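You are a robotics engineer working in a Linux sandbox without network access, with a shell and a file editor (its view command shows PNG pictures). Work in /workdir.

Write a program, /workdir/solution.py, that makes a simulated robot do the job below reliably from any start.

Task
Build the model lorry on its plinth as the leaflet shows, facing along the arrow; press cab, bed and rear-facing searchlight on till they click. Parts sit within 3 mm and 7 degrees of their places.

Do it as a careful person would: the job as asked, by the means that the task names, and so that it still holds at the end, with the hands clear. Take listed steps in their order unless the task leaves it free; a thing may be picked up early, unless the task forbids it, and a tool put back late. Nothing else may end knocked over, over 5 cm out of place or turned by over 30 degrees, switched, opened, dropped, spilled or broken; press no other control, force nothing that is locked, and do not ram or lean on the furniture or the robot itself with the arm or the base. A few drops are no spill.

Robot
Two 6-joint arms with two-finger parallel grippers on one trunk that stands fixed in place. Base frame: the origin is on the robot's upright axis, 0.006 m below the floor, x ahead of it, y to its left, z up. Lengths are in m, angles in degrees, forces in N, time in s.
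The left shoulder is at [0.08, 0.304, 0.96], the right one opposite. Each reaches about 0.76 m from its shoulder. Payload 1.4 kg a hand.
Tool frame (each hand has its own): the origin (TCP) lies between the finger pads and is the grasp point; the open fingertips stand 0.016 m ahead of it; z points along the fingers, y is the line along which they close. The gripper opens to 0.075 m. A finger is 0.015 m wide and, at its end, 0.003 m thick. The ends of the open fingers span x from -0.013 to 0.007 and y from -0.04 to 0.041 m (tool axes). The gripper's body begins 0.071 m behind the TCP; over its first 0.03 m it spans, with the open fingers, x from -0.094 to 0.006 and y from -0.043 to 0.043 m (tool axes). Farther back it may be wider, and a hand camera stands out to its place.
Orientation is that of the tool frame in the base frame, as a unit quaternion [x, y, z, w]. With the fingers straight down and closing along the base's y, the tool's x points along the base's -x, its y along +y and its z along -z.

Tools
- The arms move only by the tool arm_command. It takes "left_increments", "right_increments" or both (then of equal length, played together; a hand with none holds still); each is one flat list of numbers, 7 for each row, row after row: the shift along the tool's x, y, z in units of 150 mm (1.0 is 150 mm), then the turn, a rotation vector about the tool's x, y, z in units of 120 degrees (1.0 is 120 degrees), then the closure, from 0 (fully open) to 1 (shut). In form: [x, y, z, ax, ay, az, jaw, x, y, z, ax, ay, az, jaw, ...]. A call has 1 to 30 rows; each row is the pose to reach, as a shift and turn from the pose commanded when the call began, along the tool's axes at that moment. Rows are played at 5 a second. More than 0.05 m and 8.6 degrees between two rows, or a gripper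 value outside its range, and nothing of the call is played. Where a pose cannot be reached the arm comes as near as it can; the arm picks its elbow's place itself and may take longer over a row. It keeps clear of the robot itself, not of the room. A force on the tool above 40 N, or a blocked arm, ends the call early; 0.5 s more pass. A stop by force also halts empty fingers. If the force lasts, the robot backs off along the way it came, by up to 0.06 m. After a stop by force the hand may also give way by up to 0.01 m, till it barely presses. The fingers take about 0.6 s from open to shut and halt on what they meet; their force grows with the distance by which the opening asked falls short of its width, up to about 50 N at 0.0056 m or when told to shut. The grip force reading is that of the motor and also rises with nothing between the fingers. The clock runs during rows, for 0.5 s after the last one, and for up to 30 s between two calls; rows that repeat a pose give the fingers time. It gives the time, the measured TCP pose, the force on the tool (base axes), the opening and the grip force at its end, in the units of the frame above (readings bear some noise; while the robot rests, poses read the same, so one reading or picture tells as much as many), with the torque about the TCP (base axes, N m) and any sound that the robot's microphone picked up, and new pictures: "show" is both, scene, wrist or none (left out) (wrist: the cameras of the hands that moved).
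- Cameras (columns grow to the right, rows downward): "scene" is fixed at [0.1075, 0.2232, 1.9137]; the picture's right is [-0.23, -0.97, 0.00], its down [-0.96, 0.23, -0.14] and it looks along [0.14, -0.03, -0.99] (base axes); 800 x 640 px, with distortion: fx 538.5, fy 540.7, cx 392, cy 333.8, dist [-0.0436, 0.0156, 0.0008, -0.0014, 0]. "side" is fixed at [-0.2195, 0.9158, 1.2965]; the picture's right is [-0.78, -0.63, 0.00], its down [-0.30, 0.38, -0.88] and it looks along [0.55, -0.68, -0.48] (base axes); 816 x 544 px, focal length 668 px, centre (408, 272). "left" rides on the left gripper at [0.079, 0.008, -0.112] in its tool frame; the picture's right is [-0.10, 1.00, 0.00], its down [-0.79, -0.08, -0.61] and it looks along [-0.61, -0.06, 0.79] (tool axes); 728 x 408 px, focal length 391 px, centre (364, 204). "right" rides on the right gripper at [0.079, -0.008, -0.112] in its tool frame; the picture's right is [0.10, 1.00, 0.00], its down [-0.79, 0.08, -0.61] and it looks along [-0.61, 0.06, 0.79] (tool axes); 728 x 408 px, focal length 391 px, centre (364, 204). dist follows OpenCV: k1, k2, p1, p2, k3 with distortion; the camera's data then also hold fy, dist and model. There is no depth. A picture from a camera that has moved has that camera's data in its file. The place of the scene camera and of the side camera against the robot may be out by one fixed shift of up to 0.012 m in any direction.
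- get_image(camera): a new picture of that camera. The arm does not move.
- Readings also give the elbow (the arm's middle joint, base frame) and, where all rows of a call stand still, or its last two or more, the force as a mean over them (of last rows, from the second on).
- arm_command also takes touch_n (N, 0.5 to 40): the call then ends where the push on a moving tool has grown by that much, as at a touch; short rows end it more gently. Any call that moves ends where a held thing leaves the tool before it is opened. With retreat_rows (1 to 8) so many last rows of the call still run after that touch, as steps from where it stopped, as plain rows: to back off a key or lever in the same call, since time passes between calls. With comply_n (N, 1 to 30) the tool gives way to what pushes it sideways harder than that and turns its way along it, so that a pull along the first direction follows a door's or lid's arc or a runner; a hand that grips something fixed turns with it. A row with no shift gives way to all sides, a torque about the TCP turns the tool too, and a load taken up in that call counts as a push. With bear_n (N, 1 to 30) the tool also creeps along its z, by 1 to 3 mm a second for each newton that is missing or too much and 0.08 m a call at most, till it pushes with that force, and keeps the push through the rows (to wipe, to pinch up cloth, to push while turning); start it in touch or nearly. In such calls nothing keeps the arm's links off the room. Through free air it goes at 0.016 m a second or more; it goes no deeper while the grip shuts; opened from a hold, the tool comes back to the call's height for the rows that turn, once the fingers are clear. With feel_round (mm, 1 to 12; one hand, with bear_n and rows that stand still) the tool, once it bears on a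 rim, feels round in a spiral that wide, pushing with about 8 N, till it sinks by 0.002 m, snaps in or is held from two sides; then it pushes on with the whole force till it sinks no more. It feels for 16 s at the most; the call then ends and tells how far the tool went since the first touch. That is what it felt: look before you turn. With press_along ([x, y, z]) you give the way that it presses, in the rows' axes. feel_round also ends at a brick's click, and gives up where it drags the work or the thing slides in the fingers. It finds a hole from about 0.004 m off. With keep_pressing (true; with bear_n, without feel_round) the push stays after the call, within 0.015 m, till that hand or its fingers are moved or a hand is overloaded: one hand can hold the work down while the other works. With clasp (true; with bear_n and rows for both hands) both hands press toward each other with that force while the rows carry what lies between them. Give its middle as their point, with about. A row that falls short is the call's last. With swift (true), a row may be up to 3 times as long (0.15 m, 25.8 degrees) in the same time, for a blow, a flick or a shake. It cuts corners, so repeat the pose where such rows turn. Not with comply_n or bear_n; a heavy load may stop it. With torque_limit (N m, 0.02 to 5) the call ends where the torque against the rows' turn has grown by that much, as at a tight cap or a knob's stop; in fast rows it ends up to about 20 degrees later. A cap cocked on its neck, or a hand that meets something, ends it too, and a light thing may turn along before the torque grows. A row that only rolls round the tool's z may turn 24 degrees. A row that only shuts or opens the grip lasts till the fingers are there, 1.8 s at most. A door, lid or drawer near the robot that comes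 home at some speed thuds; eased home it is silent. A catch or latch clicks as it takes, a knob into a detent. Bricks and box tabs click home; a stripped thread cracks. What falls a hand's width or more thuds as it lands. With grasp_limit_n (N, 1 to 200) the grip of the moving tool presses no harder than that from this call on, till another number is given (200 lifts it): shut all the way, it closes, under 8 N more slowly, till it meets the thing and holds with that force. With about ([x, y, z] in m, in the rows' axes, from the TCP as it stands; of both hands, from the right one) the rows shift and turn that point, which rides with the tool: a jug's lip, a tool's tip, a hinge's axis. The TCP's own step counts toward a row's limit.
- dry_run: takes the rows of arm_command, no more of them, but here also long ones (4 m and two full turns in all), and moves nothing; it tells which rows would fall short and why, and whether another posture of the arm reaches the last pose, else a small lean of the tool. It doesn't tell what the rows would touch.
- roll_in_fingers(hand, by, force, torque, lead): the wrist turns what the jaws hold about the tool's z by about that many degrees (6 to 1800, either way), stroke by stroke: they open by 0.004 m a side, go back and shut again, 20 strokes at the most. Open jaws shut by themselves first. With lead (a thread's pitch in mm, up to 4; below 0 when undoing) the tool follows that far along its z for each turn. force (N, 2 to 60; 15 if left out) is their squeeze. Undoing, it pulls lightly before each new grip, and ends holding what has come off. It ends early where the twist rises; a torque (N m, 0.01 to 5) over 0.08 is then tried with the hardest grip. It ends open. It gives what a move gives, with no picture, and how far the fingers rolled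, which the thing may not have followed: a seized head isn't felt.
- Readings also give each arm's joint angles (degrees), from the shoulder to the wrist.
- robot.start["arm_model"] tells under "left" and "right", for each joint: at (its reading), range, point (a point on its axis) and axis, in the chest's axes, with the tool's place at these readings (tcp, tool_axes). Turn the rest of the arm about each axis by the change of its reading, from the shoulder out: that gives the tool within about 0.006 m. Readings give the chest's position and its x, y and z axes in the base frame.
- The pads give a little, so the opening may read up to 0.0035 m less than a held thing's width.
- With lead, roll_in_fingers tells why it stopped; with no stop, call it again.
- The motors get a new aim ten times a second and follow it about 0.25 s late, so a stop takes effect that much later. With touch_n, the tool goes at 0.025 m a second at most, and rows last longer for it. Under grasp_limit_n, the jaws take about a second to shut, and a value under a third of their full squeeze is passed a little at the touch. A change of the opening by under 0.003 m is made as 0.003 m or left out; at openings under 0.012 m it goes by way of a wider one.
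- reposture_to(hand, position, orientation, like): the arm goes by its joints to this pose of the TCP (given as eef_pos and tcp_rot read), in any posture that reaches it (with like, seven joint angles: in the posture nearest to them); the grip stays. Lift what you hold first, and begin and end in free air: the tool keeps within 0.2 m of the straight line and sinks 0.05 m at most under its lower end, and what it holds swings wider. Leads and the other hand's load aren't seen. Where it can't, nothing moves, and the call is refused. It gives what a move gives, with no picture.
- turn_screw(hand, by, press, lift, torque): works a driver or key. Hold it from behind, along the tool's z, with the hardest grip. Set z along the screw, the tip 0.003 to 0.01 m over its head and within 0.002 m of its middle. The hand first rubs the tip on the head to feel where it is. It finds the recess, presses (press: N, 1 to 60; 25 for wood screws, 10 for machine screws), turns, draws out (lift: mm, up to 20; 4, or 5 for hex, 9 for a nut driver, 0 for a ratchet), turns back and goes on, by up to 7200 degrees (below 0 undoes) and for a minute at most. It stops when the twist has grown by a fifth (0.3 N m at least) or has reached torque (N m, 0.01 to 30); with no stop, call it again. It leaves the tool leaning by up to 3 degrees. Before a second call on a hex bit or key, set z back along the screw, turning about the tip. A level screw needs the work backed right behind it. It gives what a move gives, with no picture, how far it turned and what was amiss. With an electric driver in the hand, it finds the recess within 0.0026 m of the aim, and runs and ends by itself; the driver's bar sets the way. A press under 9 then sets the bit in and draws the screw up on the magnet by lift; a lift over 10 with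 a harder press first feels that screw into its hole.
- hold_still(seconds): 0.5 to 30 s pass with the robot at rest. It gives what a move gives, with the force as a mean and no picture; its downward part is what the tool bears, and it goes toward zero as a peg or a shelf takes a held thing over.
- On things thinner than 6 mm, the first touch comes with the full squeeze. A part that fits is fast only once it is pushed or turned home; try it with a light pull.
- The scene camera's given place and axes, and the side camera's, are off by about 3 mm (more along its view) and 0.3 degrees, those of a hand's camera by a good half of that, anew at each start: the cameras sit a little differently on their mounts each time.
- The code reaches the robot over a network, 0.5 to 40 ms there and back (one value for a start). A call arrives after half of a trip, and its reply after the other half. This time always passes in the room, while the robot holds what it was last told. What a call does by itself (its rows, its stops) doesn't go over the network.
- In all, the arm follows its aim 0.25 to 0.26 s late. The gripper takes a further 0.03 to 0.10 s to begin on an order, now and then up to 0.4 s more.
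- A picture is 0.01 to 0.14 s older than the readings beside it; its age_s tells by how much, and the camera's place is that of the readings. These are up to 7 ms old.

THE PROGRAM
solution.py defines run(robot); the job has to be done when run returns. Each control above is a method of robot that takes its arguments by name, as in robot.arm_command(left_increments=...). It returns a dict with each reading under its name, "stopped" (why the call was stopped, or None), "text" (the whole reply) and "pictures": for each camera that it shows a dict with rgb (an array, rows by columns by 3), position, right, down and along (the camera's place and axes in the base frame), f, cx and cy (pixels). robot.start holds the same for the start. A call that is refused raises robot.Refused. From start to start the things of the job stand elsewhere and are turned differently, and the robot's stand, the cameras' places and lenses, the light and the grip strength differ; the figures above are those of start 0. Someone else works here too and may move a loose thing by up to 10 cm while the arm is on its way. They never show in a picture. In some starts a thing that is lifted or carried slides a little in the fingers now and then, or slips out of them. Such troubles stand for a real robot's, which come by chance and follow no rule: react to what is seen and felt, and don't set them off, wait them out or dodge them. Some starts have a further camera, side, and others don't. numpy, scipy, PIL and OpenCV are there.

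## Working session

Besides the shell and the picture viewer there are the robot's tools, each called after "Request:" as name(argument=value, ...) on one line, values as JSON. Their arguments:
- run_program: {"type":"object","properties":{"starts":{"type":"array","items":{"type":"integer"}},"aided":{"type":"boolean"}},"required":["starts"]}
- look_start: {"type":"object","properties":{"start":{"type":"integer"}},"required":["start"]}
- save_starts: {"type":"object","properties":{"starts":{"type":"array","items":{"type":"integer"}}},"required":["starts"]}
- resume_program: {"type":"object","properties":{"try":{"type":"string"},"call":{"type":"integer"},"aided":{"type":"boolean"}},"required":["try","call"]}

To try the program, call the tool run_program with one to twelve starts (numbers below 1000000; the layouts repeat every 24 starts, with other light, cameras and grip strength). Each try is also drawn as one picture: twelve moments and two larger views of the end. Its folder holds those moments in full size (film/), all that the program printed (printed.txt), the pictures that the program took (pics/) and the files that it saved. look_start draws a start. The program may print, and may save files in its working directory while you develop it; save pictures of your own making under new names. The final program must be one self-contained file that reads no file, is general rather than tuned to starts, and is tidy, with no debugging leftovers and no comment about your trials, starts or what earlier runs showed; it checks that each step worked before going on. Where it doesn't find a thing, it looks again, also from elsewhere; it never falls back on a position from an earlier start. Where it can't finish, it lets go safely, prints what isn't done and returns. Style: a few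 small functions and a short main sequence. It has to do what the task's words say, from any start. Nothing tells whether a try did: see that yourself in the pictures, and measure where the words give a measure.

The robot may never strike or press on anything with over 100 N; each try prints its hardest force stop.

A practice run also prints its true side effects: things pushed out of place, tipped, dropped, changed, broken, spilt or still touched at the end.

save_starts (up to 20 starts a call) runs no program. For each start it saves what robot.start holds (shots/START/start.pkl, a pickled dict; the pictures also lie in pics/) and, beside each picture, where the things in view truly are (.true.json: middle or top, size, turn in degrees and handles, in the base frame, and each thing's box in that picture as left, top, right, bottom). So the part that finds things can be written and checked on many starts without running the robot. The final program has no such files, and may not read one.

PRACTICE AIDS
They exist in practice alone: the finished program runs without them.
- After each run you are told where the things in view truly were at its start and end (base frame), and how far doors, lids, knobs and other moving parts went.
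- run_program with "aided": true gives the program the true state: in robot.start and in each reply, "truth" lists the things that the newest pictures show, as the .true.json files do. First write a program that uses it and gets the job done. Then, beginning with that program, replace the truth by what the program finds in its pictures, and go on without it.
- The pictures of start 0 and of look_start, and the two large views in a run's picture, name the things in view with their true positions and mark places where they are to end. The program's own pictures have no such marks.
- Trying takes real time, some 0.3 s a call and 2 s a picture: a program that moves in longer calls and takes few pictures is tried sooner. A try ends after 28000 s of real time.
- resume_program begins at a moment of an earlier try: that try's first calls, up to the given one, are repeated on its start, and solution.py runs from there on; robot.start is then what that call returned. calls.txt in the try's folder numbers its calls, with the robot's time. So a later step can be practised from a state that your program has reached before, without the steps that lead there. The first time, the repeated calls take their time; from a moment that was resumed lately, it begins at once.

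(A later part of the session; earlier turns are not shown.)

```bash
cd /workdir && sed -n 1121,1640p solution.py
```

```text
    def open_to(self, gap):
        jaw = float(np.clip(1 - gap / WIDEST, 0, 1))
        if jaw != self.jaw:
            self.jaw = jaw
            self.play([self.aim] * 2)


# ---------------------------------------------------------------- the bench

MODEL_ERROR = spread(0.12, 0.08)
ARM_DOUBT = spread(4, 0.7)
PLACE_DOUBT = spread((4, 4, 2), (2, 2, 5))
FALL_DOUBT = spread(8, 8)
SLOT_PLAY = spread((2, 0.4, 0.3), (2, 0.3, 0.7))


class Bench:
    """The robot and the things on its table."""

    def __init__(self, robot):
        self.robot, self.belief = robot, Belief()
        self.arms = left, right = [Arm(self.belief, robot, side) for side in ("left", "right")]
        left.partner, right.partner = right, left
        self.overhead = Frame(self.belief, None, Picture(robot.start["pictures"]["scene"]).T, spread(7, 0.3))
        self.table = Frame(self.belief, None, shift(0, 0, 740), spread((0, 0, 12), 0))
        kinds = [plinth(), LEAFLET, bottle(), chassis(), bed(), block(), cab(), spare(), *[axle()] * 3, bonnet(),
                 radiator(), searchlight(), SIDE_BOARD, SIDE_BOARD, TAIL_BOARD]
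        self.things = [Thing(self.belief, kind) for kind in kinds]
        self.ground, self.in_doubt = None, False
        self.block, self.slots = self["slotted block"], dict(zip(self.things[-3:], SLOTS))
        for board_, slot in self.slots.items():
            board_.attach(self.block, self.block.T @ slot, SLOT_PLAY)

    def all(self, name):
        return [thing for thing in self.things if thing.name == name]

    def __getitem__(self, name):
        return self.all(name)[0]

    def on(self, frame):
        return [thing for thing in self.things if thing.parent is frame]

    def on_table(self, thing):
        return thing.parent is self.table and thing.corners[:, 2].min() < self.table.T[2, 3] + 6

    def bodies(self, without=()):
        things = [(thing.shape, thing.T) for thing in self.things if thing.parent and thing not in without]
        return things + [(STAND, SAME)] + [body for arm in self.arms if arm not in without for body in arm.bodies()]

    def snap(self, arm=None):
        name = arm.side if arm else "scene"
        data = self.robot.get_image(camera=name)["pictures"][name]
        return Picture(data, arm.camera if arm else self.overhead)

    def group(self, thing, with_boards=True):
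        """The shapes to look for, which include what rides on the chassis or in the block, and all other bodies."""
        riders = self.on(thing) if thing.name == "chassis" or (with_boards and thing is self.block) else []
        return [(thing.shape, SAME)] + [(t.shape, t.local) for t in riders], self.bodies([thing] + riders)

    def see(self, picture, thing, doubts=None, least=0.42):
        """Measures a thing near where it is expected, or as far off as the doubts in some frames allow.

        Returns whether it is there, or None where too little of it would show.
        """
        (members, others), doubts = self.group(thing, False), doubts or {thing: PLACE_DOUBT}
        H, cov = self.belief.relative(thing, picture.frame)
        fit = Fit(picture, members, thing.T, cov + 4 * MODEL_ERROR, others)
        step = between(thing.T, fit.T)
        surprised = step @ fit.prior @ step > 18
        if fit.count >= 60 and (surprised or fit.score < 0.75):
            wide = cov + sum(H[:, frame.slot] @ doubt @ H[:, frame.slot].T for frame, doubt in doubts.items())
            other = Fit(picture, members, thing.T, wide + 4 * MODEL_ERROR, others)
            if other.score > max(fit.score + (-0.02 if surprised else 0.04 + 10 / fit.count), least + 15 / fit.count):
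                fit, cov = other, wide
                for frame, doubt in doubts.items():
                    frame.loosen(doubt)
        if fit.count >= 30 and fit.score >= least:
            ray = 0.004 * np.r_[thing.centre - picture.eye, 0, 0, 0]
            noise = MODEL_ERROR + np.outer(ray, ray) + 0.003 * np.diag(cov.diagonal())
            self.belief.absorb(H, fit.info, np.linalg.solve(fit.cov, between(thing.T, fit.T)), noise)
            return True
        return False if fit.count >= 60 else None

    def tops(self, spots, thing):
        """Spots of the table, raised to where a thing that falls there would land."""
        sky = spots.mean(0) + 20000 * Z
        reach = norm(spots - sky, axis=1)
        depth = cast(self.bodies([thing, *self.on(thing), *self.arms]), sky, (spots - sky) / reach[:, None])[0]
        return spots + np.maximum(reach - depth, 0)[:, None] * Z

    def find(self, picture, thing, rests, least, around=(500, 0), reach=(440, 800)):
        """Searches the table, or the part of it around a point, for a thing that lies in one of these ways; returns its score, or 0."""
        search = (LeafletSearch if thing.kind is LEAFLET else Search)(picture, *self.group(thing))
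        x, y = (np.arange(*both(half, middle), search.step) for half, middle in zip(np.ones(2) * reach, around))
        grid = np.stack(np.meshgrid(x, y, [self.table.T[2, 3]]), -1)
        spots = grid.reshape(-1, 3)
        spots = np.r_[spots, self.tops(spots, thing)] if thing.astray else spots
        possible = np.ones(len(spots), bool)
        if picture.frame is self.overhead and self.ground is not None:
            possible = (self.ground[:, :2] @ spots[:, :2].T + self.ground[:, 2:]).max(0) < 110
            for spot in thing.missed_at[-2:]:
                possible &= norm((spots - spot)[:, :2], axis=1) > 30
        _, explained, visible = search.at(search.sight(spots + apply(rests[0], thing.shape.hull.centre)).reshape(3, len(grid), -1))
        spots = np.unique(spots[possible & (visible & (explained < 0.85)).ravel() | (thing.kind is LEAFLET)], axis=0)
        guesses = []
        for rest in rests if len(spots) else ():
            rough = [search.climb(T, lying(search.step, 9), 100) for T in search.sweep(rest, spots, 12)]
            guesses += [search.polish(T) for T, _ in sorted(rough, key=lambda guess: -guess[1])[:5 if rest is thing.rest else 2]]
        taken = [other.T for other in self.all(thing.name) if other.parent and other is not thing]
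        guesses = [(T, score) for T, score in guesses if all(norm((T - other)[:2, 3]) > 15 for other in taken)]
        T, score = max(guesses, key=lambda guess: guess[1], default=(SAME, 0))
        if thing is self.block and self.ground is not None and apart(T, thing.T)[1] > 90:
            unturned, rival = search.polish(T @ turn(Z, 180))
            T = unturned if rival > score - 0.04 else T
        if score < least:
            return 0
        leans = thing.astray and search.polish(T, FALL_DOUBT)[1] > 1.1 * score
        thing.attach(self.table, T, lying(200, 20))
        H, _ = self.belief.relative(thing, picture.frame)
        self.belief.absorb(H, np.linalg.inv(spread((2, 2, 300), (30, 30, 3))), np.zeros(6), MODEL_ERROR)
        thing.loosen(leans * FALL_DOUBT)
        return score


# ---------------------------------------------------------------- planning

FINGER_SKINS = [(Shape(f.solids[:2]).skin(6), Shape(f.solids[2:]).skin(16)) for f in FINGERS]
HAND_SKINS = [Shape([solid]).skin(spacing) for solid, spacing in zip(HAND.solids, (15, 20, 12, 7))]
LIMB_SKINS = {k: shape.skin(40) for k, shape in LIMBS.items()}
LIMB_SKINS[1] = LIMB_SKINS[1][LIMB_SKINS[1][:, 2] > 150]
GAZES = np.array([turn(Z, yaw) @ turn(Y, 90 + down) @ turn(Z, roll) for yaw, down, roll
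                  in itertools.product(range(0, 360, 15), range(15, 86, 10), (0, 120, 150, 180, 210, 240))])


def hand_pieces(tools, gaps, caution=1):
    """The hand as (points, poses, padding) pieces."""
    pieces = [(points, tools, 4 * caution) for points in HAND_SKINS]
    for (tip, root), s in zip(FINGER_SKINS, (1, -1)):
        poses = tools.copy()
        poses[:, :3, 3] += s * np.reshape(gaps, (-1, 1)) / 2 * tools[:, :3, 1]
        pieces += [(tip, poses, 0), (root, poses, 2 * caution)]
    return pieces


def least_gaps(pieces, obstacles, floor, enough):
    """For each pose, how near the pieces come to the obstacles and the floor, up to `enough`."""
    least = np.full(len(pieces[0][1]), float(enough))
    obstacles = [(shape, inv(T)) for shape, T in obstacles]
    for points, poses, padding in pieces:
        middle = (points.min(0) + points.max(0)) / 2
        middles, radius = poses[:, :3] @ np.r_[middle, 1], norm(points - middle, axis=1).max() + padding
        least = np.minimum(least, (poses[:, 2, :3] @ points.T).min(1) + poses[:, 2, 3] - floor - padding)
        for shape, back in obstacles:
            near = shape.hull.box_distance(apply(back, middles)) - radius < np.where(least > -8, least, -np.inf)
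            if near.any():
                local = back @ poses[near]
                there = points @ local[:, :3, :3].transpose(0, 2, 1) + local[:, None, :3, 3]
                least[near] = np.minimum(least[near], shape.distance(there, least[near, None] + padding).min(1) - padding)
    return least


def clearance(bench, arm, joints, gaps, without=(), enough=30):
    """How far the arm, with what it holds, stays from everything else in each posture."""
    links = link_poses(arm.base, joints)
    held = [each for thing in bench.on(arm) if thing not in without for each in (thing, *bench.on(thing))]
    pieces = hand_pieces(links[-1], gaps, arm.caution) + [(points, links[k], 10) for k, points in LIMB_SKINS.items()]
    pieces += [(skin_of(thing.kind), links[-1] @ inv(arm.T) @ thing.T, 0) for thing in held]
    room = least_gaps(pieces, bench.bodies([arm, *held, *without]), bench.table.T[2, 3], enough)
    near = (links[-1][:, 0, 3] < 340) & (room > 0)
    if near.any():
        as_read = link_poses(arm.base, joints[near] - arm.misreading(joints[near], -1, 1)[0])[-1]
        pieces = hand_pieces(as_read, np.broadcast_to(gaps, near.shape)[near])
        room[near] = np.minimum(room[near], least_gaps(pieces, [(TRUNK, SAME)], -np.inf, enough + 8) - 8)
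    return room


def roomy_opening(bench, arm, tool, least):
    """The opening, from `least` upward, that leaves the fingers most room at a tool pose, as long as each step gains."""
    gaps = np.minimum(least + np.arange(0, 21, 4), WIDEST)
    tools = np.array([tool] * len(gaps))
    fingers = least_gaps(hand_pieces(tools, gaps)[len(HAND_SKINS):], bench.bodies(bench.arms), -np.inf, 14)
    room = clearance(bench, arm, joints_for(arm.base, tools), gaps, enough=5)
    return gaps[np.cumprod((np.diff(fingers) > 0.8) & (room[1:] > room[0] - 0.3)).sum()]


@functools.cache
def skin_of(kind):
    return kind.shape.skin(10)


@functools.cache
def grips_of(kind):
    """The grips in which the hand touches the part with its pads alone."""
    tools, widths = np.array([g.tool for g in kind.grips]), np.array([g.width for g in kind.grips])
    bodies = [(kind.shape, SAME)] + [(SIDE_BOARD.shape, slot) for slot in SLOTS if kind.name == "slotted block"]
    room = np.min([least_gaps(hand_pieces(tools, widths + more), bodies, -np.inf, 3) for more in (6, 13)], 0)
    return [Grip(g.tool, g.width, g.cost + 3 - r) for g, r in zip(kind.grips, room) if r > 0.9]


def strain(arm, tools):
    """A cost that grows toward the ends of the joints' ranges and is infinite beyond."""
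    room = arm.room(joints_for(arm.base, tools)) - arm.caution * np.array([3, 4, 14, 2, 3, 4])
    return np.where(room > 0, (6, 6, 24, 6, 6, 6) / (np.abs(room) + (2, 2, 5, 2, 2, 2)), np.inf).sum(-1)


def grip_strain(arm, tools):
    """The strain of working at these poses, with room to lift and to draw back.

    Costs are added for leaning, for past mishaps, and for one finger above the other far out, where the height is unsure.
    """
    cost = (np.degrees(np.arccos(np.clip(-tools[..., 2, 2], -1, 1))) / 30) ** 2
    cost[cost > 8] = np.inf
    some = np.isfinite(cost)
    cost[some] += np.max([strain(arm, T) for T in (tools[some], shift(0, 0, 25) @ tools[some], tools[some] @ shift(0, 0, -25))], 0)
    cost += (tools[..., 2, 1] * norm(tools[..., :2, 3] - arm.base[:2], axis=-1) / 200) ** 2
    for T in arm.mishaps:
        cost[some] += 5 * np.exp(-(((tools[some] - T) * (2.5, 2.5, 2.5, 0.015)) ** 2).sum((1, 2)))
    return cost


def grip_costs(bench, thing, places, holds):
    """For each (arm, grip), the least cost of holding the thing at one of these places, and which place that is."""
    costs = np.full((len(holds), len(places)), np.inf)
    for arm in bench.arms:
        rows = np.array([k for k, hold in enumerate(holds) if hold[0] is arm], int)
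        if len(rows):
            tools = places @ np.array([holds[k][1].tool for k in rows])[:, None]
            cost = grip_strain(arm, tools)
            some = np.isfinite(cost) & (cost <= cost.min(1, keepdims=True) + 4)
            shut, opened = np.array([(holds[k][1].width, holds[k][1].opening) for k in rows])[np.nonzero(some)[0]].T
            room = np.min([clearance(bench, arm, joints_for(arm.base, tools[some] @ shift(0, 0, -back)), gaps, [thing, *bench.arms], 15)
                           for back, gaps in ((0, shut), (0, opened), (25, opened))], 0)
            cost[some] += np.where(room > 0.9, 8 / np.maximum(room, 0.9), np.inf)
            costs[rows] = np.where(some, cost, np.inf) + [[holds[k][1].cost] for k in rows]
    return costs.min(1), places[costs.argmin(1)]


def free_places(bench, thing):
    """Poses in which the thing could stand on bare table for a while, and a cost for the unsteady or cramped ones."""
    random, rests = np.random.default_rng(0), []
    for rest in thing.kind.rests:
        extent = np.ptp(apply(rest, thing.shape.hull.points), axis=0)
        if extent[2] < 4 * extent[:2].min() and (rest is thing.kind.rests[0] or rest is thing.rest or np.abs(rest[2, :3]).max() > 0.9999):
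            rests.append((rest, 0.3 * (extent[2] / extent[:2].min()) ** 2))
    turned = np.array([turn(Z, yaw) @ rest for yaw in range(0, 360, 5) for rest, _ in rests])
    places, costs = np.resize(turned, (20000, 4, 4)), np.resize([cost for _, cost in rests], 20000)
    places[:, :3, 3] += random.uniform((200, -600, 0), (680, 600, 0), (len(places), 3)) + bench.table.T[2, 3] * Z
    inside = random.permutation(np.nonzero((bench.ground @ places[:, [0, 1, 3], 3].T).max(0) < -20)[0])
    places, costs = places[inside], costs[inside]
    points = np.concatenate([apply(local, shape.skin(25)) for shape, local in bench.group(thing)[0]])
    room = least_gaps([(points, places, 0)], bench.bodies([thing, *bench.on(thing), *bench.arms]), -np.inf, 60)
    free = np.nonzero(room > 16)[0][:max(300, 250000 // len(thing.kind.twins) // len(grips_of(thing.kind)))]
    corners = (places[free] @ np.c_[points, np.ones(len(points))].T)[:, [0, 1, 3]]
    overhang = np.maximum((bench.ground @ corners).max((1, 2)), 0)
    return places[free], costs[free] + 30 / room[free] + (overhang / 15) ** 2 + norm(places[free, :3, 3] - thing.centre, axis=1) / 400


def rough_costs(bench, thing, places):
    """Like grip_costs for every place and hold, but with the table as the only obstacle."""
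    grips = grips_of(thing.kind)
    costs = np.full((len(places), len(bench.arms), len(grips)), np.inf)
    _, examples, rest = np.unique(places[:, 2].round(3), axis=0, return_index=True, return_inverse=True)
    for twin in thing.kind.twins:
        tools = twin @ np.array([grip.tool for grip in grips])
        pieces = hand_pieces((places[examples, None] @ tools).reshape(-1, 4, 4), [grip.opening for grip in grips] * len(examples))
        room = least_gaps(pieces, [], bench.table.T[2, 3], 15).reshape(len(examples), -1)[rest.ravel()]
        p, g = np.nonzero(room > 0.9)
        for k, arm in enumerate(bench.arms):
            costs[p, k, g] = np.minimum(costs[p, k, g], grip_strain(arm, places[p] @ tools[g]) + 8 / room[p, g])
    return (costs + [grip.cost + 0.3 for grip in grips]).reshape(len(places), costs.shape[1] * len(grips))


class Move:
    """An arm takes a thing that lies at `start` in a grip and brings it to `end`; `offer` is a move that holds it out at `start`."""

    def __init__(self, hold, start, end, final, offer=None):
        (self.arm, self.grip), self.start, self.end, self.final, self.offer = hold, start, end, final, offer


def holds_of(bench, thing):
    return list(itertools.product(bench.arms, grips_of(thing.kind)))


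def easiest_costs(bench, thing, choices):
    """Like grip_costs for every hold, over (place, extra cost) choices."""
    holds = holds_of(bench, thing)
    costs, places = map(np.array, zip(*[grip_costs(bench, thing, place @ thing.kind.twins, holds) for place, _ in choices]))
    costs += [extra + np.zeros(len(holds)) for _, extra in choices]
    return costs.min(0), places[costs.argmin(0), np.arange(len(holds))]


def pick_costs(bench, thing):
    """The costs of the holds where the thing is now; a board in its slot, and at a pinch anything, rocks to suit the fingers."""
    choices = [(thing.T, 0)]
    if thing.parent is bench.block and thing.local[2, 2] > 0.9:
        choices += [(thing.T @ rocked(rock), abs(rock) / 2) for rock in np.arange(-12, 13, 4) - np.degrees(rotvec(thing.local)[0])]
    elif bench.arms[0].caution < 1:
        closing = np.array([(thing.T @ grip.tool)[:3, 1] for _, grip in holds_of(bench, thing)])
        for pivot, rock in itertools.product((shift(*thing.centre) @ turn(Z, yaw) for yaw in range(0, 360, 36)), (9, 18)):
            choices.append((pivot @ turn(X, rock) @ inv(pivot) @ thing.T, np.where(np.abs(closing @ pivot[:3, 0]) < 0.33, rock, np.inf)))
    return easiest_costs(bench, thing, choices)


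def seat_costs(bench, seat):
    return easiest_costs(bench, seat.part, [(seat.T @ slant, 1.5 * apart(slant, SAME)[1]) for slant in seat.slants])


def plan(bench, seat, regrip_cost=4):
    """The first move on the easiest way to the seat, which may set its part down to change grip or hand."""
    thing, twins, holds = seat.part, seat.part.kind.twins, holds_of(bench, seat.part)
    (first, starts), (last, ends) = pick_costs(bench, thing), seat_costs(bench, seat)
    direct = (first + last).argmin()
    bound = first[direct] + last[direct]
    if bound > first.min() + last.min() + regrip_cost + 4:
        places, stay = free_places(bench, thing)
        costs = rough_costs(bench, thing, places)
        checked = {}
        while len(places) and len(checked) < 150:
            total, stops = cheapest_chain(first, costs, stay + regrip_cost, last)
            if total >= bound:
                break
            if all(stop in checked for stop in stops):
                return Move(holds[stops[0][1]], starts[stops[0][1]], checked[stops[0]], False)
            for p, k in set(stops) - set(checked):
                (costs[p, k],), (checked[p, k],) = grip_costs(bench, thing, places[p] @ twins, [holds[k]])
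    if np.isfinite(bound):
        return Move(holds[direct], starts[direct], ends[direct], True)
    for _, g, t, given, taken in sorted(handovers(bench, thing, first, last), key=lambda option: option[0])[:60]:
        if can_meet(bench, thing, holds[g], given, holds[t], taken):
            offer = Move(holds[g], starts[g], given @ inv(holds[g][1].tool), False)
            return Move(holds[t], taken @ inv(holds[t][1].tool), ends[t], True, offer)
    raise dead_end(bench, f"no way to bring the {thing.name} to its place")


def dead_end(bench, message):
    """The trouble to raise where no plan is found; the next one may use narrower margins."""
    for arm in bench.arms:
        arm.caution *= 0.6
    return Trouble(message)


def handovers(bench, thing, first, last):
    """Ways to pass a thing from hand to hand: their cost, the numbers of the two holds, and the two tool poses."""
    holds, twins = holds_of(bench, thing), thing.kind.twins[::len(thing.kind.twins) // 8 + 1]
    tools, openings = np.array([grip.tool for _, grip in holds]), np.array([grip.opening for _, grip in holds])
    air = np.concatenate([shift(x, y, 190 + bench.table.T[2, 3]) @ GAZES for x in (330, 420) for y in (-90, 0, 90)])
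    for giver in bench.arms:
        own, effort = np.array([arm is giver for arm, _ in holds]), grip_strain(giver, air)
        easy, takers = np.argsort(effort)[:1200], np.repeat(np.nonzero(~own & np.isfinite(last))[0], len(twins))
        for g in sorted(np.nonzero(own & np.isfinite(first))[0], key=first.item)[:16] if len(takers) else ():
            takes, hand = inv(tools[g]) @ np.resize(twins, (len(takers), 4, 4)) @ tools[takers], hand_bodies(SAME, holds[g][1].width + 4)
            room = np.min([least_gaps(hand_pieces(takes, openings[takers] - less), hand, -np.inf, 15) for less in (0, 13)], 0)
            costs = first[g] + last[takers] + np.where(room > 3, 60 / np.maximum(room, 3), np.inf)
            for t in np.argsort(costs)[:min(np.isfinite(costs).sum(), 6)]:
                total = costs[t] + effort[easy] + grip_strain(giver.partner, air[easy] @ takes[t])
                if np.isfinite(total.min()):
                    yield total.min(), g, takers[t], air[easy][total.argmin()], air[easy][total.argmin()] @ takes[t]


def can_meet(bench, thing, giving, given, taking, taken):
    """Whether two holds have room at these tool poses, with both arms in place."""
    (giver, grip), (taker, other_grip) = giving, taking
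    with giver.imagined_at(given, grip.width):
        return (clearance(bench, giver, joints_for(giver.base, given[None]), grip.width, [thing, taker])[0] > 25
                and clearance(bench, taker, joints_for(taker.base, taken[None]), other_grip.opening, [thing])[0] > 2)


def plan_shift(bench, thing, seats):
    """The move to bare table from where the thing, or what it carries, will best go to these seats."""
    holds, (first, starts), (places, stay) = holds_of(bench, thing), pick_costs(bench, thing), free_places(bench, thing)
    if not np.isfinite(first).any():
        raise dead_end(bench, f"no hand gets at the {thing.name}")
    guess = stay + (first + rough_costs(bench, thing, places)).min(1)
    for seat in seats:
        guess += seat.effort(rough_costs(bench, seat.part, places @ inv(thing.T) @ seat.part.T), seat.outlook(bench)[1])
    best = np.inf, None
    for rank, p in enumerate(np.argsort(guess)[:min(np.isfinite(guess).sum(), 150)]):
        if best[0] < guess[p] + rank / 5:
            break
        costs, ends = grip_costs(bench, thing, places[p] @ thing.kind.twins, holds)
        k = (first + costs).argmin()
        with supposing({thing: (bench.table, inv(bench.table.T) @ places[p])}):
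            total = first[k] + costs[k] + stay[p] + sum(seat.effort(*seat.outlook(bench)) for seat in seats)
        if total < best[0]:
            best = total, Move(holds[k], starts[k], ends[k], False)
    if not best[1]:
        raise dead_end(bench, f"no better place for the {thing.name}")
    return best[1]


def plan_press(bench, part):
    """The move that only grips a part where it is, such that the arm can press down hard on it."""
    holds = holds_of(bench, part)
    costs = grip_costs(bench, part, part.T[None], holds)[0] - [arm.strength(part.T @ grip.tool) for arm, grip in holds]
    if not np.isfinite(costs).any():
        raise dead_end(bench, f"no hand gets at the {part.name}")
    return Move(holds[costs.argmin()], part.T, part.T, True)


def cheapest_chain(first, costs, stay, last):
    """The cheapest way by one to three places, and the (place, hold) pairs at which it sets down and takes up."""
    best, holding, steps = (np.inf, []), first, []
    for _ in range(3):
        arriving = holding + costs
        leaving = (arriving.min(1) + stay)[:, None] + costs
        holding = leaving.min(0)
        steps.append((arriving.argmin(1), leaving.argmin(0)))
        hold, stops = (holding + last).argmin(), []
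        for arrived_with, left_from in steps[::-1]:
            place = left_from[hold]
            stops = [(place, arrived_with[place]), (place, hold)] + stops
            hold = arrived_with[place]
        best = min(best, ((holding + last).min(), stops))
    return best


def paced(corners, step):
    """Joint angles from corner to corner, in steps that move the tool about as far as that turn of the shoulder."""
    return np.concatenate([np.linspace(a, b, int(np.abs((b - a) * (1, 1, 1, 0.7, 0.6, 0.45)).max() / step) + 2)[1:]
                           for a, b in itertools.pairwise(corners) if (a != b).any()])


def route(bench, arm, goal, margin, first_attempt):
    """The corners of a clear way to the goal; near its ends it may be as tight as they are."""
    start = arm.joints
    tight = np.minimum(clearance(bench, arm, np.array([start, goal]), arm.gap), margin) - 1.5
    random, best = np.random.default_rng(first_attempt), (-np.inf, None)
    for attempt in range(first_attempt, 70):
        rise = min(attempt, 4) * 40 if attempt < 5 else random.uniform(20, 200)
        vias = []
        for end, other in ((start, goal), (goal, start)):
            aside = random.normal(size=3) * (attempt >= 5) * min(4 * attempt, 70)
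            via = joints_for(arm.base, shift(*aside[:2], rise) @ link_poses(arm.base, end)[-1])
            via += (other - end) * random.uniform(0, 0.6, 6) * (random.random(6) < 0.3 * (attempt >= 12))
            vias.append(np.clip(via, LIMITS[0] + (0.1, 0.1, 0.3, 0.1, 0.1, 0.1), LIMITS[1] - 0.07) if attempt else end)
        path = paced([start, *vias, goal], 0.04)
        places = link_poses(arm.base, np.r_[[start], path])[-1][:, :3, 3]
        wanted = np.min([t + 0.15 * norm(places[1:] - end, axis=1) for t, end in zip(tight, places[[0, -1]])], 0)
        slack = (clearance(bench, arm, path, arm.gap, enough=margin) - np.minimum(wanted, margin)).min()
        best = max(best, (slack, [start, *vias, goal]), key=lambda pair: pair[0])
        if best[0] >= -0.005 * margin * attempt:
            return best[1]
    raise Trouble(f"no clear way for the {arm.side} arm")


def way_out(bench, arm, tool, ways):
    """The nearest pose on one of the straight ways from the tool pose at which the arm has room to travel."""
    best, lengths = (-np.inf, tool), np.arange(0, 80, 5)
    for rank, way in enumerate(ways):
        tools = np.array([shift(*way * length) @ tool for length in lengths])
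        joints = joints_for(arm.base, tools)
        room = clearance(bench, arm, joints, arm.gap, enough=14)
        in_reach = (arm.room(joints) > (0, 0, 8, 0, 0, 0)).all(1)
        fine = np.cumprod((in_reach & (room > min(room[0], 3) - 1)) | ((lengths <= 15) & (rank == 0)))
        worth = np.where(fine, room - 0.02 * np.abs(lengths - 25) - rank, -np.inf)
        best = max(best, (worth.max(), tools[worth.argmax()]), key=lambda pair: pair[0])
    return best[1]


def viewpoints(bench, arm, points, distance, prefer, margin=20, without=(), unlike=()):
    """Postures, best first, from which the hand's camera sees the points; `prefer` gives a cost for each direction of view."""
    target, mount = points.mean(0), arm.camera.local
    tools = np.concatenate([shift(*target) @ GAZES @ shift(0, 0, -distance * k) @ turn(Y, 25) @ shift(*-mount[:3, 3]) for k in (1, 1.25, 1.5, 1.75)])
    cost = np.concatenate([prefer(GAZES[:, :3, 2]) + k for k in (0, 1.5, 3, 4.5)]) + strain(arm, tools)
    joints, order = joints_for(arm.base, tools), np.zeros(0, int)
    cost += 0.4 * np.abs(joints - arm.joints).max(1) + tools[:, 2, 2] + sum(12 * np.exp(-norm(joints - other, axis=1)) for other in unlike)
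    for some in np.array_split(np.argsort(cost)[:np.isfinite(cost).sum()], 10):
        if len(order) < 40 and len(some):
            order = np.r_[order, some[clearance(bench, arm, joints[some], arm.gap, enough=margin) >= margin]][:40]
    others = bench.bodies([arm, *without])
    for k in order:
        eye = (tools[k] @ mount)[:3, 3]
        reach = norm(points - eye, axis=1)
        cost[k] += 6 * np.mean(cast(others, eye, (points - eye) / reach[:, None])[0] < reach - 3)
    return joints[order[np.argsort(cost[order])]]


# ---------------------------------------------------------------- moving about and looking

def travel(bench, arm, joints, margin=18):
    """Moves to a posture by a clear way, gently with a load, and with a detour where the robot keeps farther from itself."""
    if np.abs(joints - arm.joints).max() < 0.01:
        return None
    for first_attempt in (0, 6, 12, 18):
        with contextlib.suppress(Barred):
            return arm.follow(paced(route(bench, arm, joints, margin, first_attempt), 0.025 if bench.on(arm) else 0.08))
    raise Trouble(f"the {arm.side} arm would not get there")


def carry_low(bench, arm, goal):
    """Keeps a load level and close to the table, by the least bent way that is clear, if there is one."""
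    shares, way = np.linspace(0, 1, 40), between(arm.T, goal)
    line, arch = np.array([nudged(arm.T, way * share) for share in shares]), np.sin(np.pi * shares)
    for x, y in sorted(itertools.product(range(-300, 301, 30), repeat=2), key=norm):
        joints = joints_for(arm.base, np.array([shift(x * a, y * a, 20 * a) for a in arch]) @ line)
        if arm.room(joints)[3:-3].min() > 0 and np.abs(np.diff(joints, axis=0)).max() < 0.5:
            room = clearance(bench, arm, joints, arm.gap, enough=12)
            if (room >= np.minimum(room[[0, -1]].min() - 1.5 + 12 * arch, 12)).all():
                with contextlib.suppress(Barred):
                    arm.follow(paced(joints, 0.025))
                return


def park(bench, arm, margin=25):
    joints = np.radians([105 * arm.outward, -15, 115, 72, 0, 0])
    if np.abs(joints - arm.joints).max() > 0.1:
        travel(bench, arm, joints, margin)


def overview(bench, margin=25):
    for arm in bench.arms:
        park(bench, arm, margin)
    return bench.snap()


def discover(bench):
    """Finds the things from overhead; what the parked arms hide near the trunk shows in a picture from before."""
    (left, right), tools, early = bench.arms, [arm.T for arm in bench.arms], bench.snap()
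    picture = overview(bench, 50)
    for thing in bench.things:
```

```bash
cd /workdir && sed -n 1641,2000p solution.py
```

```text
        if not thing.parent:
            score = bench.find(picture, thing, [thing.rest], 0.15)
            with left.imagined_at(tools[0], left.gap), right.imagined_at(tools[1], right.gap):
                bench.find(early, thing, [thing.rest], max(score + 0.1, 0.25), (180, 0), (140, 800))


def survey(bench):
    """Checks from overhead that the loose things in view are still in their places, and finds those that are not."""
    picture = overview(bench)
    for thing in bench.things[3:]:
        if not thing.parent:
            bench.find(picture, thing, thing.kind.rests if thing.astray else [thing.rest], 0.15)
    for thing in bench.things[3:]:
        if bench.on_table(thing):
            search = Search(picture, *bench.group(thing))
            score = search.climb(thing.T, lying(4, 3), 60)[1]
            if score < 0.1 and search.at(search.sight(thing.corners))[2].mean() > 0.3:
                thing.astray |= bench.find(picture, thing, [thing.rest], 0.16 + max(score, 0)) > 0


def look_at(bench, points, distance, margin=20, without=()):
    """Takes a picture of the points with the nearer hand's camera; returns that arm and the picture."""
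    arm = min(bench.arms, key=lambda arm: norm(arm.base - points.mean(0)))
    park(bench, arm.partner)
    arm.open_to(WIDEST)
    unlike = [joints_for(arm.base, T) for T in arm.mishaps]
    postures = viewpoints(bench, arm, points, distance, lambda ahead: 6 * np.abs(ahead[:, 2] + 0.8), margin, without, unlike)
    if not len(postures):
        raise Hidden("no hand gets a view")
    travel(bench, arm, postures[0], margin)
    return arm, bench.snap(arm)


def hunt(bench, thing):
    """Looks for a lost thing with the hands' cameras, from where it was last known outward; half hidden, it is told by its edges."""
    spots = np.array([*itertools.product(range(280, 800, 190), range(-570, 600, 190), [1]), *((130, y, 1) for y in both(570))])
    spots = sorted(spots[(bench.ground @ spots.T).max(0) < 240, :2], key=lambda spot: norm(spot - thing.lost_at))
    last = thing.local
    for rank, spot in enumerate([thing.lost_at, *spots]):
        with contextlib.suppress(Trouble):
            _, picture = look_at(bench, np.array([[*spot, bench.table.T[2, 3]]]), 300, 75)
            if bench.find(picture, thing, thing.kind.rests + thing.kind.tilts * (rank < 3), 0.28, spot, 130):
                return
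            if bench.find(picture, thing, [thing.rest], 0.17, spot, 130) and bench.see(picture, thing, least=0.65):
                return
            thing.parent, thing.local = None, last
    raise Trouble(f"the {thing.name} is not to be found")


def recognise(bench, picture, thing):
    """Whether a thing shows at its place or, pushed or fallen over, near it."""
    if not bench.on_table(thing) and not thing.astray:
        return bench.see(picture, thing)
    before, centre = thing.T, thing.centre
    if thing.astray:
        searches = (thing.kind.rests, 0.17, 70), (thing.kind.tilts, 0.17, 50)
    else:
        searches = ([thing.rest], 0.3, 30), (thing.kind.rests, 0.17, 70), ([thing.rest], 0.13, 30)
    for rests, least, reach in searches:
        if bench.find(picture, thing, rests, least, centre, reach):
            unmoved = max(apart(before, thing.like(before))) < 13
            if bench.see(picture, thing, {thing: FALL_DOUBT if thing.astray else PLACE_DOUBT}, 0.3 if unmoved else 0.42):
                return True
    return False


def see_boards(bench, picture):
    """Measures the boards in the block, which stand, lean or after a mishap may lie flat; returns those that show."""
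    boards = bench.on(bench.block)
    for board_ in boards:
        board_.attach(bench.block, bench.block.T @ bench.slots[board_], SLOT_PLAY)
        (members, others), cov = bench.group(board_), bench.belief.relative(board_, picture.frame)[1]
        lean = max((0, -11, 11), key=lambda lean: Fit(picture, members, board_.T @ rocked(lean), cov, others).score)
        board_.local = board_.local @ rocked(lean)
        board_.astray |= any(arm.mishaps for arm in bench.arms)
    standing = {board_: Search(picture, *bench.group(board_)).polish(board_.T)[1] for board_ in boards if board_.astray}
    for board_ in sorted(standing, key=standing.get):
        fallen = bench.find(picture, board_, board_.kind.rests[:1], max(standing[board_] + 0.08, 0.28), board_.centre, 24)
        if fallen and not bench.on_table(board_):
            board_.attach(bench.block, board_.T, spread(2, 3))
    return [board_ for board_ in boards if bench.see(picture, board_)]


def inspect(bench, thing):
    """Measures a thing with a hand's camera, and returns that arm."""
    target = bench.block if thing.parent is bench.block else thing
    if not target.parent:
        hunt(bench, target)
    for _ in range(2):
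        points, shown = apply(target.T, skin_of(target.kind)[::4]), []
        with contextlib.suppress(Hidden):
            arm, picture = look_at(bench, points, 190 + target.shape.hull.radius / 2, without=[target])
            shown += [target] if recognise(bench, picture, target) else []
            shown += see_boards(bench, picture) if bench.block in shown else []
            if thing in shown:
                return arm
            arm.mishaps.append(arm.T)
    missing = thing if shown else target
    missing.missed_at.append(points.mean(0))
    if missing is target or len(missing.missed_at) > 1:
        missing.lose()
    raise Trouble(f"the {missing.name} is not where it was")


def blur(bench, picture, things, pivot):
    """How uncertain a picture would leave the poses of things against one another, as a step about the pivot."""
    cov = 0
    for thing in things:
        members, others = bench.group(thing)
        edges = Edges(picture, members, thing.T, others, 250)
        J = edges.motion @ lever(thing.T[:3, 3] - pivot)
        cov += np.linalg.inv((J.T * edges.worth ** 2) @ J + np.linalg.inv(spread(1.5, 0.5)))
    return cov


def post_watcher(bench, arm, tool, things, pivot):
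    """Brings the other hand's camera to where it adds most to the arm's own view from a tool pose; returns who looks."""
    other = arm.partner
    with arm.imagined_at(tool, arm.gap):
        own = arm.lens.taken_from(arm.camera.T)
        known, ray = np.linalg.inv(blur(bench, own, things, pivot)), (pivot - own.eye) / norm(pivot - own.eye)
        postures = viewpoints(bench, other, apply(things[0].T, skin_of(things[0].kind)[::3]), 175 + things[0].shape.hull.radius / 2,
                              lambda ahead: 4 * np.abs(ahead[:, 2] + 0.55) + 3 * np.abs(ahead @ ray), 30, things[:1])[:20]
        views = [other.lens.taken_from(T @ other.camera.local) for T in link_poses(other.base, postures)[-1]]
        left = [np.linalg.inv(known + np.linalg.inv(blur(bench, view, things, pivot))).diagonal() @ (1, 1, 0.3, 0, 0, 900) * (1 + 0.05 * rank)
                for rank, view in enumerate(views)]
    for posture in postures[np.argsort(left)]:
        if clearance(bench, other, posture[None], WIDEST)[0] > 22:
            other.open_to(WIDEST)
            travel(bench, other, posture, 22)
            return [arm, other]
    return [arm]


def calibrate(bench, arm):
    """Learns the arm's errors by looking at the plinth in postures that differ from one another."""
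    base, used = bench["plinth"], []
    for distance in (330, 280, 240, 240, 240, 280, 280, 280):
        margin = 55 if len(used) < 2 else 30
        postures = viewpoints(bench, arm, apply(base.T, skin_of(base.kind)[::20] * (1, 1, 0)), distance,
                              lambda ahead: 3 * np.abs(ahead[:, 2] + 0.8), margin, unlike=used)
        if len(postures):
            travel(bench, arm, postures[0], margin)
            if bench.see(bench.snap(arm), base, {arm: 2 * ARM_DOUBT}, 0.65):
                used.append(arm.joints)
        if len(used) == 5:
            break


def get_ready(bench):
    """Finds the things, and learns the errors of both arms."""
    discover(bench)
    if not bench["plinth"].parent:
        raise Trouble("the plinth is not to be found")
    corners = np.concatenate([thing.corners for thing in bench.on(bench.table)])
    bench.ground = ConvexHull(corners[:, :2]).equations
    for arm in bench.arms:
        calibrate(bench, arm)
        park(bench, arm)
    return True


# ---------------------------------------------------------------- handling the parts

PADS = np.array([-1, 0, 10])
SLIDE = spread((4, 0.1, 4), (0.5, 8, 0.4))
SEATED = spread(0.2, 0.3)
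UP_OR_OUT = [Z, np.array([0.98, 0, 0.18])]
SEARCH_OFFSETS = [(0, 0), (0, 0), (0, 0.9), (0, -0.9), (0.9, 0), (-0.9, 0), (0, 0)]


class Seat:
    """Where a part belongs on its carrier, and how it gets there.

    It enters `depth` above its place, by an opening of half length `span` that lies `foot` above its own
    origin, and has to be aimed within about `within` along and across the carrier. Next to a close neighbour
    it comes down ahead (`aside` 1) or behind (-1). One that `snaps` is pressed on till it clicks.
    A board may enter at a slant, and slides upright once it is let go.
    """

    def __init__(self, name, carrier, local, depth, span, foot=0.0, within=(0.55, 0.55), aside=0, snaps=False, part=None):
        self.name, self.carrier, self.local, self.depth, self.span = name, carrier, local, depth, span
        self.foot, self.within, self.aside, self.snaps = foot, within, aside, snaps
        self.part, self.clicked, self.earlier = part, False, []
        self.slants = [rocked(angle, -12) for angle in range(-15, 16, 3)] if "board" in name else [SAME]

    @property
    def T(self):
        return self.carrier.T @ self.local

    @property
    def miss(self):
        """The step from the seat to its part, in the carrier's axes."""
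        return between(self.local, inv(self.carrier.T) @ self.part.like(self.T))

    def holds(self, mm, degrees, sideways=0):
        """Whether the part is this near, with more leeway sideways; till it has clicked, it rests a little higher."""
        miss = self.miss
        high = miss[2] - np.clip(miss[2], 0, 3) * (self.snaps and not self.clicked)
        return norm(miss[:2]) < mm + sideways and abs(high) < mm and np.degrees(norm(miss[3:])) < degrees

    @property
    def filled(self):
        return self.part.parent is self.carrier and self.holds(20, 15)

    @property
    def done(self):
        return self.filled and (self.clicked or not self.snaps)

    def outlook(self, bench):
        """What each hold will cost at the pick and at the seat, once the parts before this one are on."""
        with supposing({seat.part: (seat.carrier, seat.local) for seat in self.earlier}):
            return pick_costs(bench, self.part)[0], seat_costs(bench, self)[0]

    def effort(self, first, last):
        """The cost of the easiest way here; a board does not stand by itself for a change of grip."""
        return np.minimum((first + last).min(-1), first.min(-1) + last.min() + (np.inf if "board" in self.name else 10))


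def leaflet_steps(bench):
    base, frame, bed_ = bench["plinth"], bench["chassis"], bench["bed"]
    seats = [*[Seat("axle", base, shift(x, 0.4, 21), 1.5, 30, -21, (0.6, 0.6)) for x in (AXLES[0], AXLES[2], AXLES[1])],
             Seat("chassis", base, shift(0, 0, 40.4), 12, 80, -25, (0.7, 0.7)),
             Seat("bonnet", frame, shift(75.9), 8.1, 20),
             Seat("radiator", frame, shift(107.4), 8.1, 20, aside=1),
             Seat("cab", frame, shift(28.3), 8.1, 20, aside=-1, snaps=True),
             Seat("bed", frame, shift(-59.3), 8.1, 30, aside=-1, snaps=True),
             Seat("spare wheel", bed_, shift(-18.55, 0, 23.1), 18.4, 3, -7),
             *[Seat("side board", bed_, shift(2.85, y, 30.1), 16, 50, -14, (0.9, 0.6), aside=-1) for y in both(40.25)],
             Seat("tail board", bed_, shift(-54, 0, 30.1) @ turn(Z, 90), 16, 33, -14, (0.6, 0.9)),
             Seat("searchlight", bed_, shift(23.65, 0, 32), 8.3, 12, snaps=True)]
    for k, seat in enumerate(seats):
        seat.earlier = seats[:k]
        left = [thing for thing in bench.all(seat.name) if all(thing is not other.part for other in seats)]
        seat.part = min(left, key=lambda thing: norm(thing.centre - apply(base.T, seat.local[:3, 3])))
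    return seats


def table_seat(bench, part, T):
    return Seat(part.name, bench.table, inv(bench.table.T) @ T, 0, 40, within=(4, 4), part=part)


def backward(tool):
    """Directions in which open fingers can leave a part."""
    return [-(tool @ turn(Y, angle))[:3, 2] for angle in (0, 30, -30)]


def tolerance(mm, degrees, axes=SAME):
    return np.linalg.inv(np.sqrt(spread(mm, degrees))) @ np.kron(np.eye(2), axes[:3, :3].T)


def about_pads(part, cov):
    """The uncertainty of a held part that may move so much about the finger pads."""
    carry = lever(part.local[:3, 3] - PADS)
    return carry @ cov @ carry.T


def find_held(bench, picture, part):
    """Searches for a part that does not show where it was in the fingers; one that has moved far needs a new grip."""
    arm, before, search = part.parent, part.T, Search(picture, *bench.group(part))
    pads, axes = arm.T @ shift(*PADS), np.kron(np.eye(2), arm.T[:3, :3])
    doubt = axes @ SLIDE @ axes.T + bench.belief.relative(part, picture.frame)[1]
    guesses = [search.climb(pads @ turn(Y, swing) @ inv(pads) @ before, 3 * doubt, 200)[0] for swing in range(-75, 76, 15)]
    T, score = max((search.polish(guess, doubt / 2) for guess in guesses), key=lambda guess: guess[1])
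    if score > max(search.polish(before, doubt / 20)[1] + 0.2, 0.25):
        part.attach(arm, T, SLIDE / 4)
        bench.see(picture, part)
        if max(apart(before, part.like(before))) > 12:
            raise Trouble(f"the {part.name} has slid in the fingers")


def see_held(bench, picture, part):
    """Measures how a part sits in the fingers, with the camera of either hand."""
    arm, slide = part.parent, about_pads(part, SLIDE)
    if arm.gap < 1:
        raise Trouble(f"the {part.name} slipped out")
    own = picture.frame is arm.camera
    part.loosen(own * about_pads(part, spread((0.15, 0.02, 0.15), (0.05, 0.4, 0.05))))
    if bench.see(picture, part, {part: slide} if own else {part: slide / 2, arm: ARM_DOUBT}) is False:
        find_held(bench, picture, part)


def pick(bench, part, move):
    """Takes a part from where it lies, which may be under the robot's stand, or by way of the other hand."""
    arm = move.arm
    if move.offer:
        pick(bench, part, move.offer)
        travel(bench, move.offer.arm, joints_for(move.offer.arm.base, move.offer.end @ move.offer.grip.tool))
        grasp(bench, part, move, part.like(move.start))
        let_go(bench, move.offer.arm)
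        park(bench, move.offer.arm)
    else:
        park(bench, arm.partner)
        grasp(bench, part, move, move.start)
        arm.glide(way_out(bench, arm, arm.T, UP_OR_OUT), 5)
    see_held(bench, bench.snap(arm), part)


def grasp(bench, part, move, start):
    """Brings the open fingers round a part, watching it on the way, and shuts them."""
    arm, hold = move.arm, inv(part.T) @ start @ move.grip.tool
    arm.opening = roomy_opening(bench, arm, part.T @ hold, move.grip.opening)
    arm.open_to(arm.opening)
    outside = way_out(bench, arm, part.T @ hold, backward(part.T @ hold))
    travel(bench, arm, joints_for(arm.base, outside))
    for goal, mm in ((inv(part.T) @ outside, (3, 2, 5)), (hold, (2, 1.5, 2)), (hold, (1.8, 1.2, 1.8))):
        picture, before = bench.snap(arm), part.T
        if part.parent is bench.block:
            bench.see(picture, bench.block)
            part.loosen(SLOT_PLAY / 4)
        if bench.see(picture, part, least=0.3) is False or apart(before, part.T)[0] > 10:
            raise Trouble(f"the {part.name} is not where it was")
        if apart(arm.T, part.T @ goal)[0] > 8:
            arm.glide(shift(0, 0, 1.5) @ part.T @ goal, 6)
        arm.settle(part.T @ goal, tolerance(mm, (2, 2.5, 2), arm.T), 10)
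    if apart(arm.T, part.T @ hold)[0] > 7:
        raise Trouble(f"the fingers do not get round the {part.name}")
    arm.opening = move.grip.opening
    arm.open_to(move.grip.width + 3)
    arm.open_to(0)
    if not -4 < arm.gap - move.grip.width < 3:
        raise Trouble(f"the grip on the {part.name} failed")
    planned = move.grip.tool @ shift(*PADS)
    slid = between(SAME, inv(planned) @ inv(part.like(arm.T @ inv(move.grip.tool))) @ arm.T @ shift(*PADS)) * (1, 0, 1, 0, 1, 0)
    part.attach(arm, arm.T @ shift(*PADS) @ inv(planned @ nudged(SAME, slid)), 0)
    part.loosen(about_pads(part, spread((0.6, 0.15, 0.6), (0.3, 1.2, 0.25))))
    part.astray = False


def see_carrier(bench, arm, seat, picture):
    """Measures what a part is to sit on; the lorry has a little play on its plinth."""
    if seat.carrier is bench.table:
        return None
    doubts = {arm: 2 * ARM_DOUBT}
    if seat.carrier in (bench["chassis"], bench["bed"]):
        play = spread((0.3, 0.25, 0.02), (0.02, 0.02, 0.12))
        bench["chassis"].loosen(play)
        doubts[bench["chassis"]] = 50 * play
    return bench.see(picture, seat.carrier, doubts)


def measure(bench, eyes, seat):
    """Sees the held part and its carrier together, with the camera of its own hand and of the one that watches."""
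    part, holder = seat.part, seat.part.parent
    for arm in eyes:
        picture = bench.snap(arm)
        if arm is holder:
            see_held(bench, picture, part)
        see_carrier(bench, arm, seat, picture)
        if arm is not holder:
            see_held(bench, picture, part)


def hover(arm, seat, tool, height=3.5, laxity=1):
    """Settles above the seat's entry, on the arc by which the shoulder will lower the part."""
    entry = shift(0, 0, seat.depth) @ tool
    foot = seat.T[:3, 3] + (seat.depth + seat.foot) * Z
    arc = arm.jacobian(arm.joints, foot)[:3, 1]
    shear = np.eye(6)
    shear[:2, 2] = -arc[:2] / arc[2]
```

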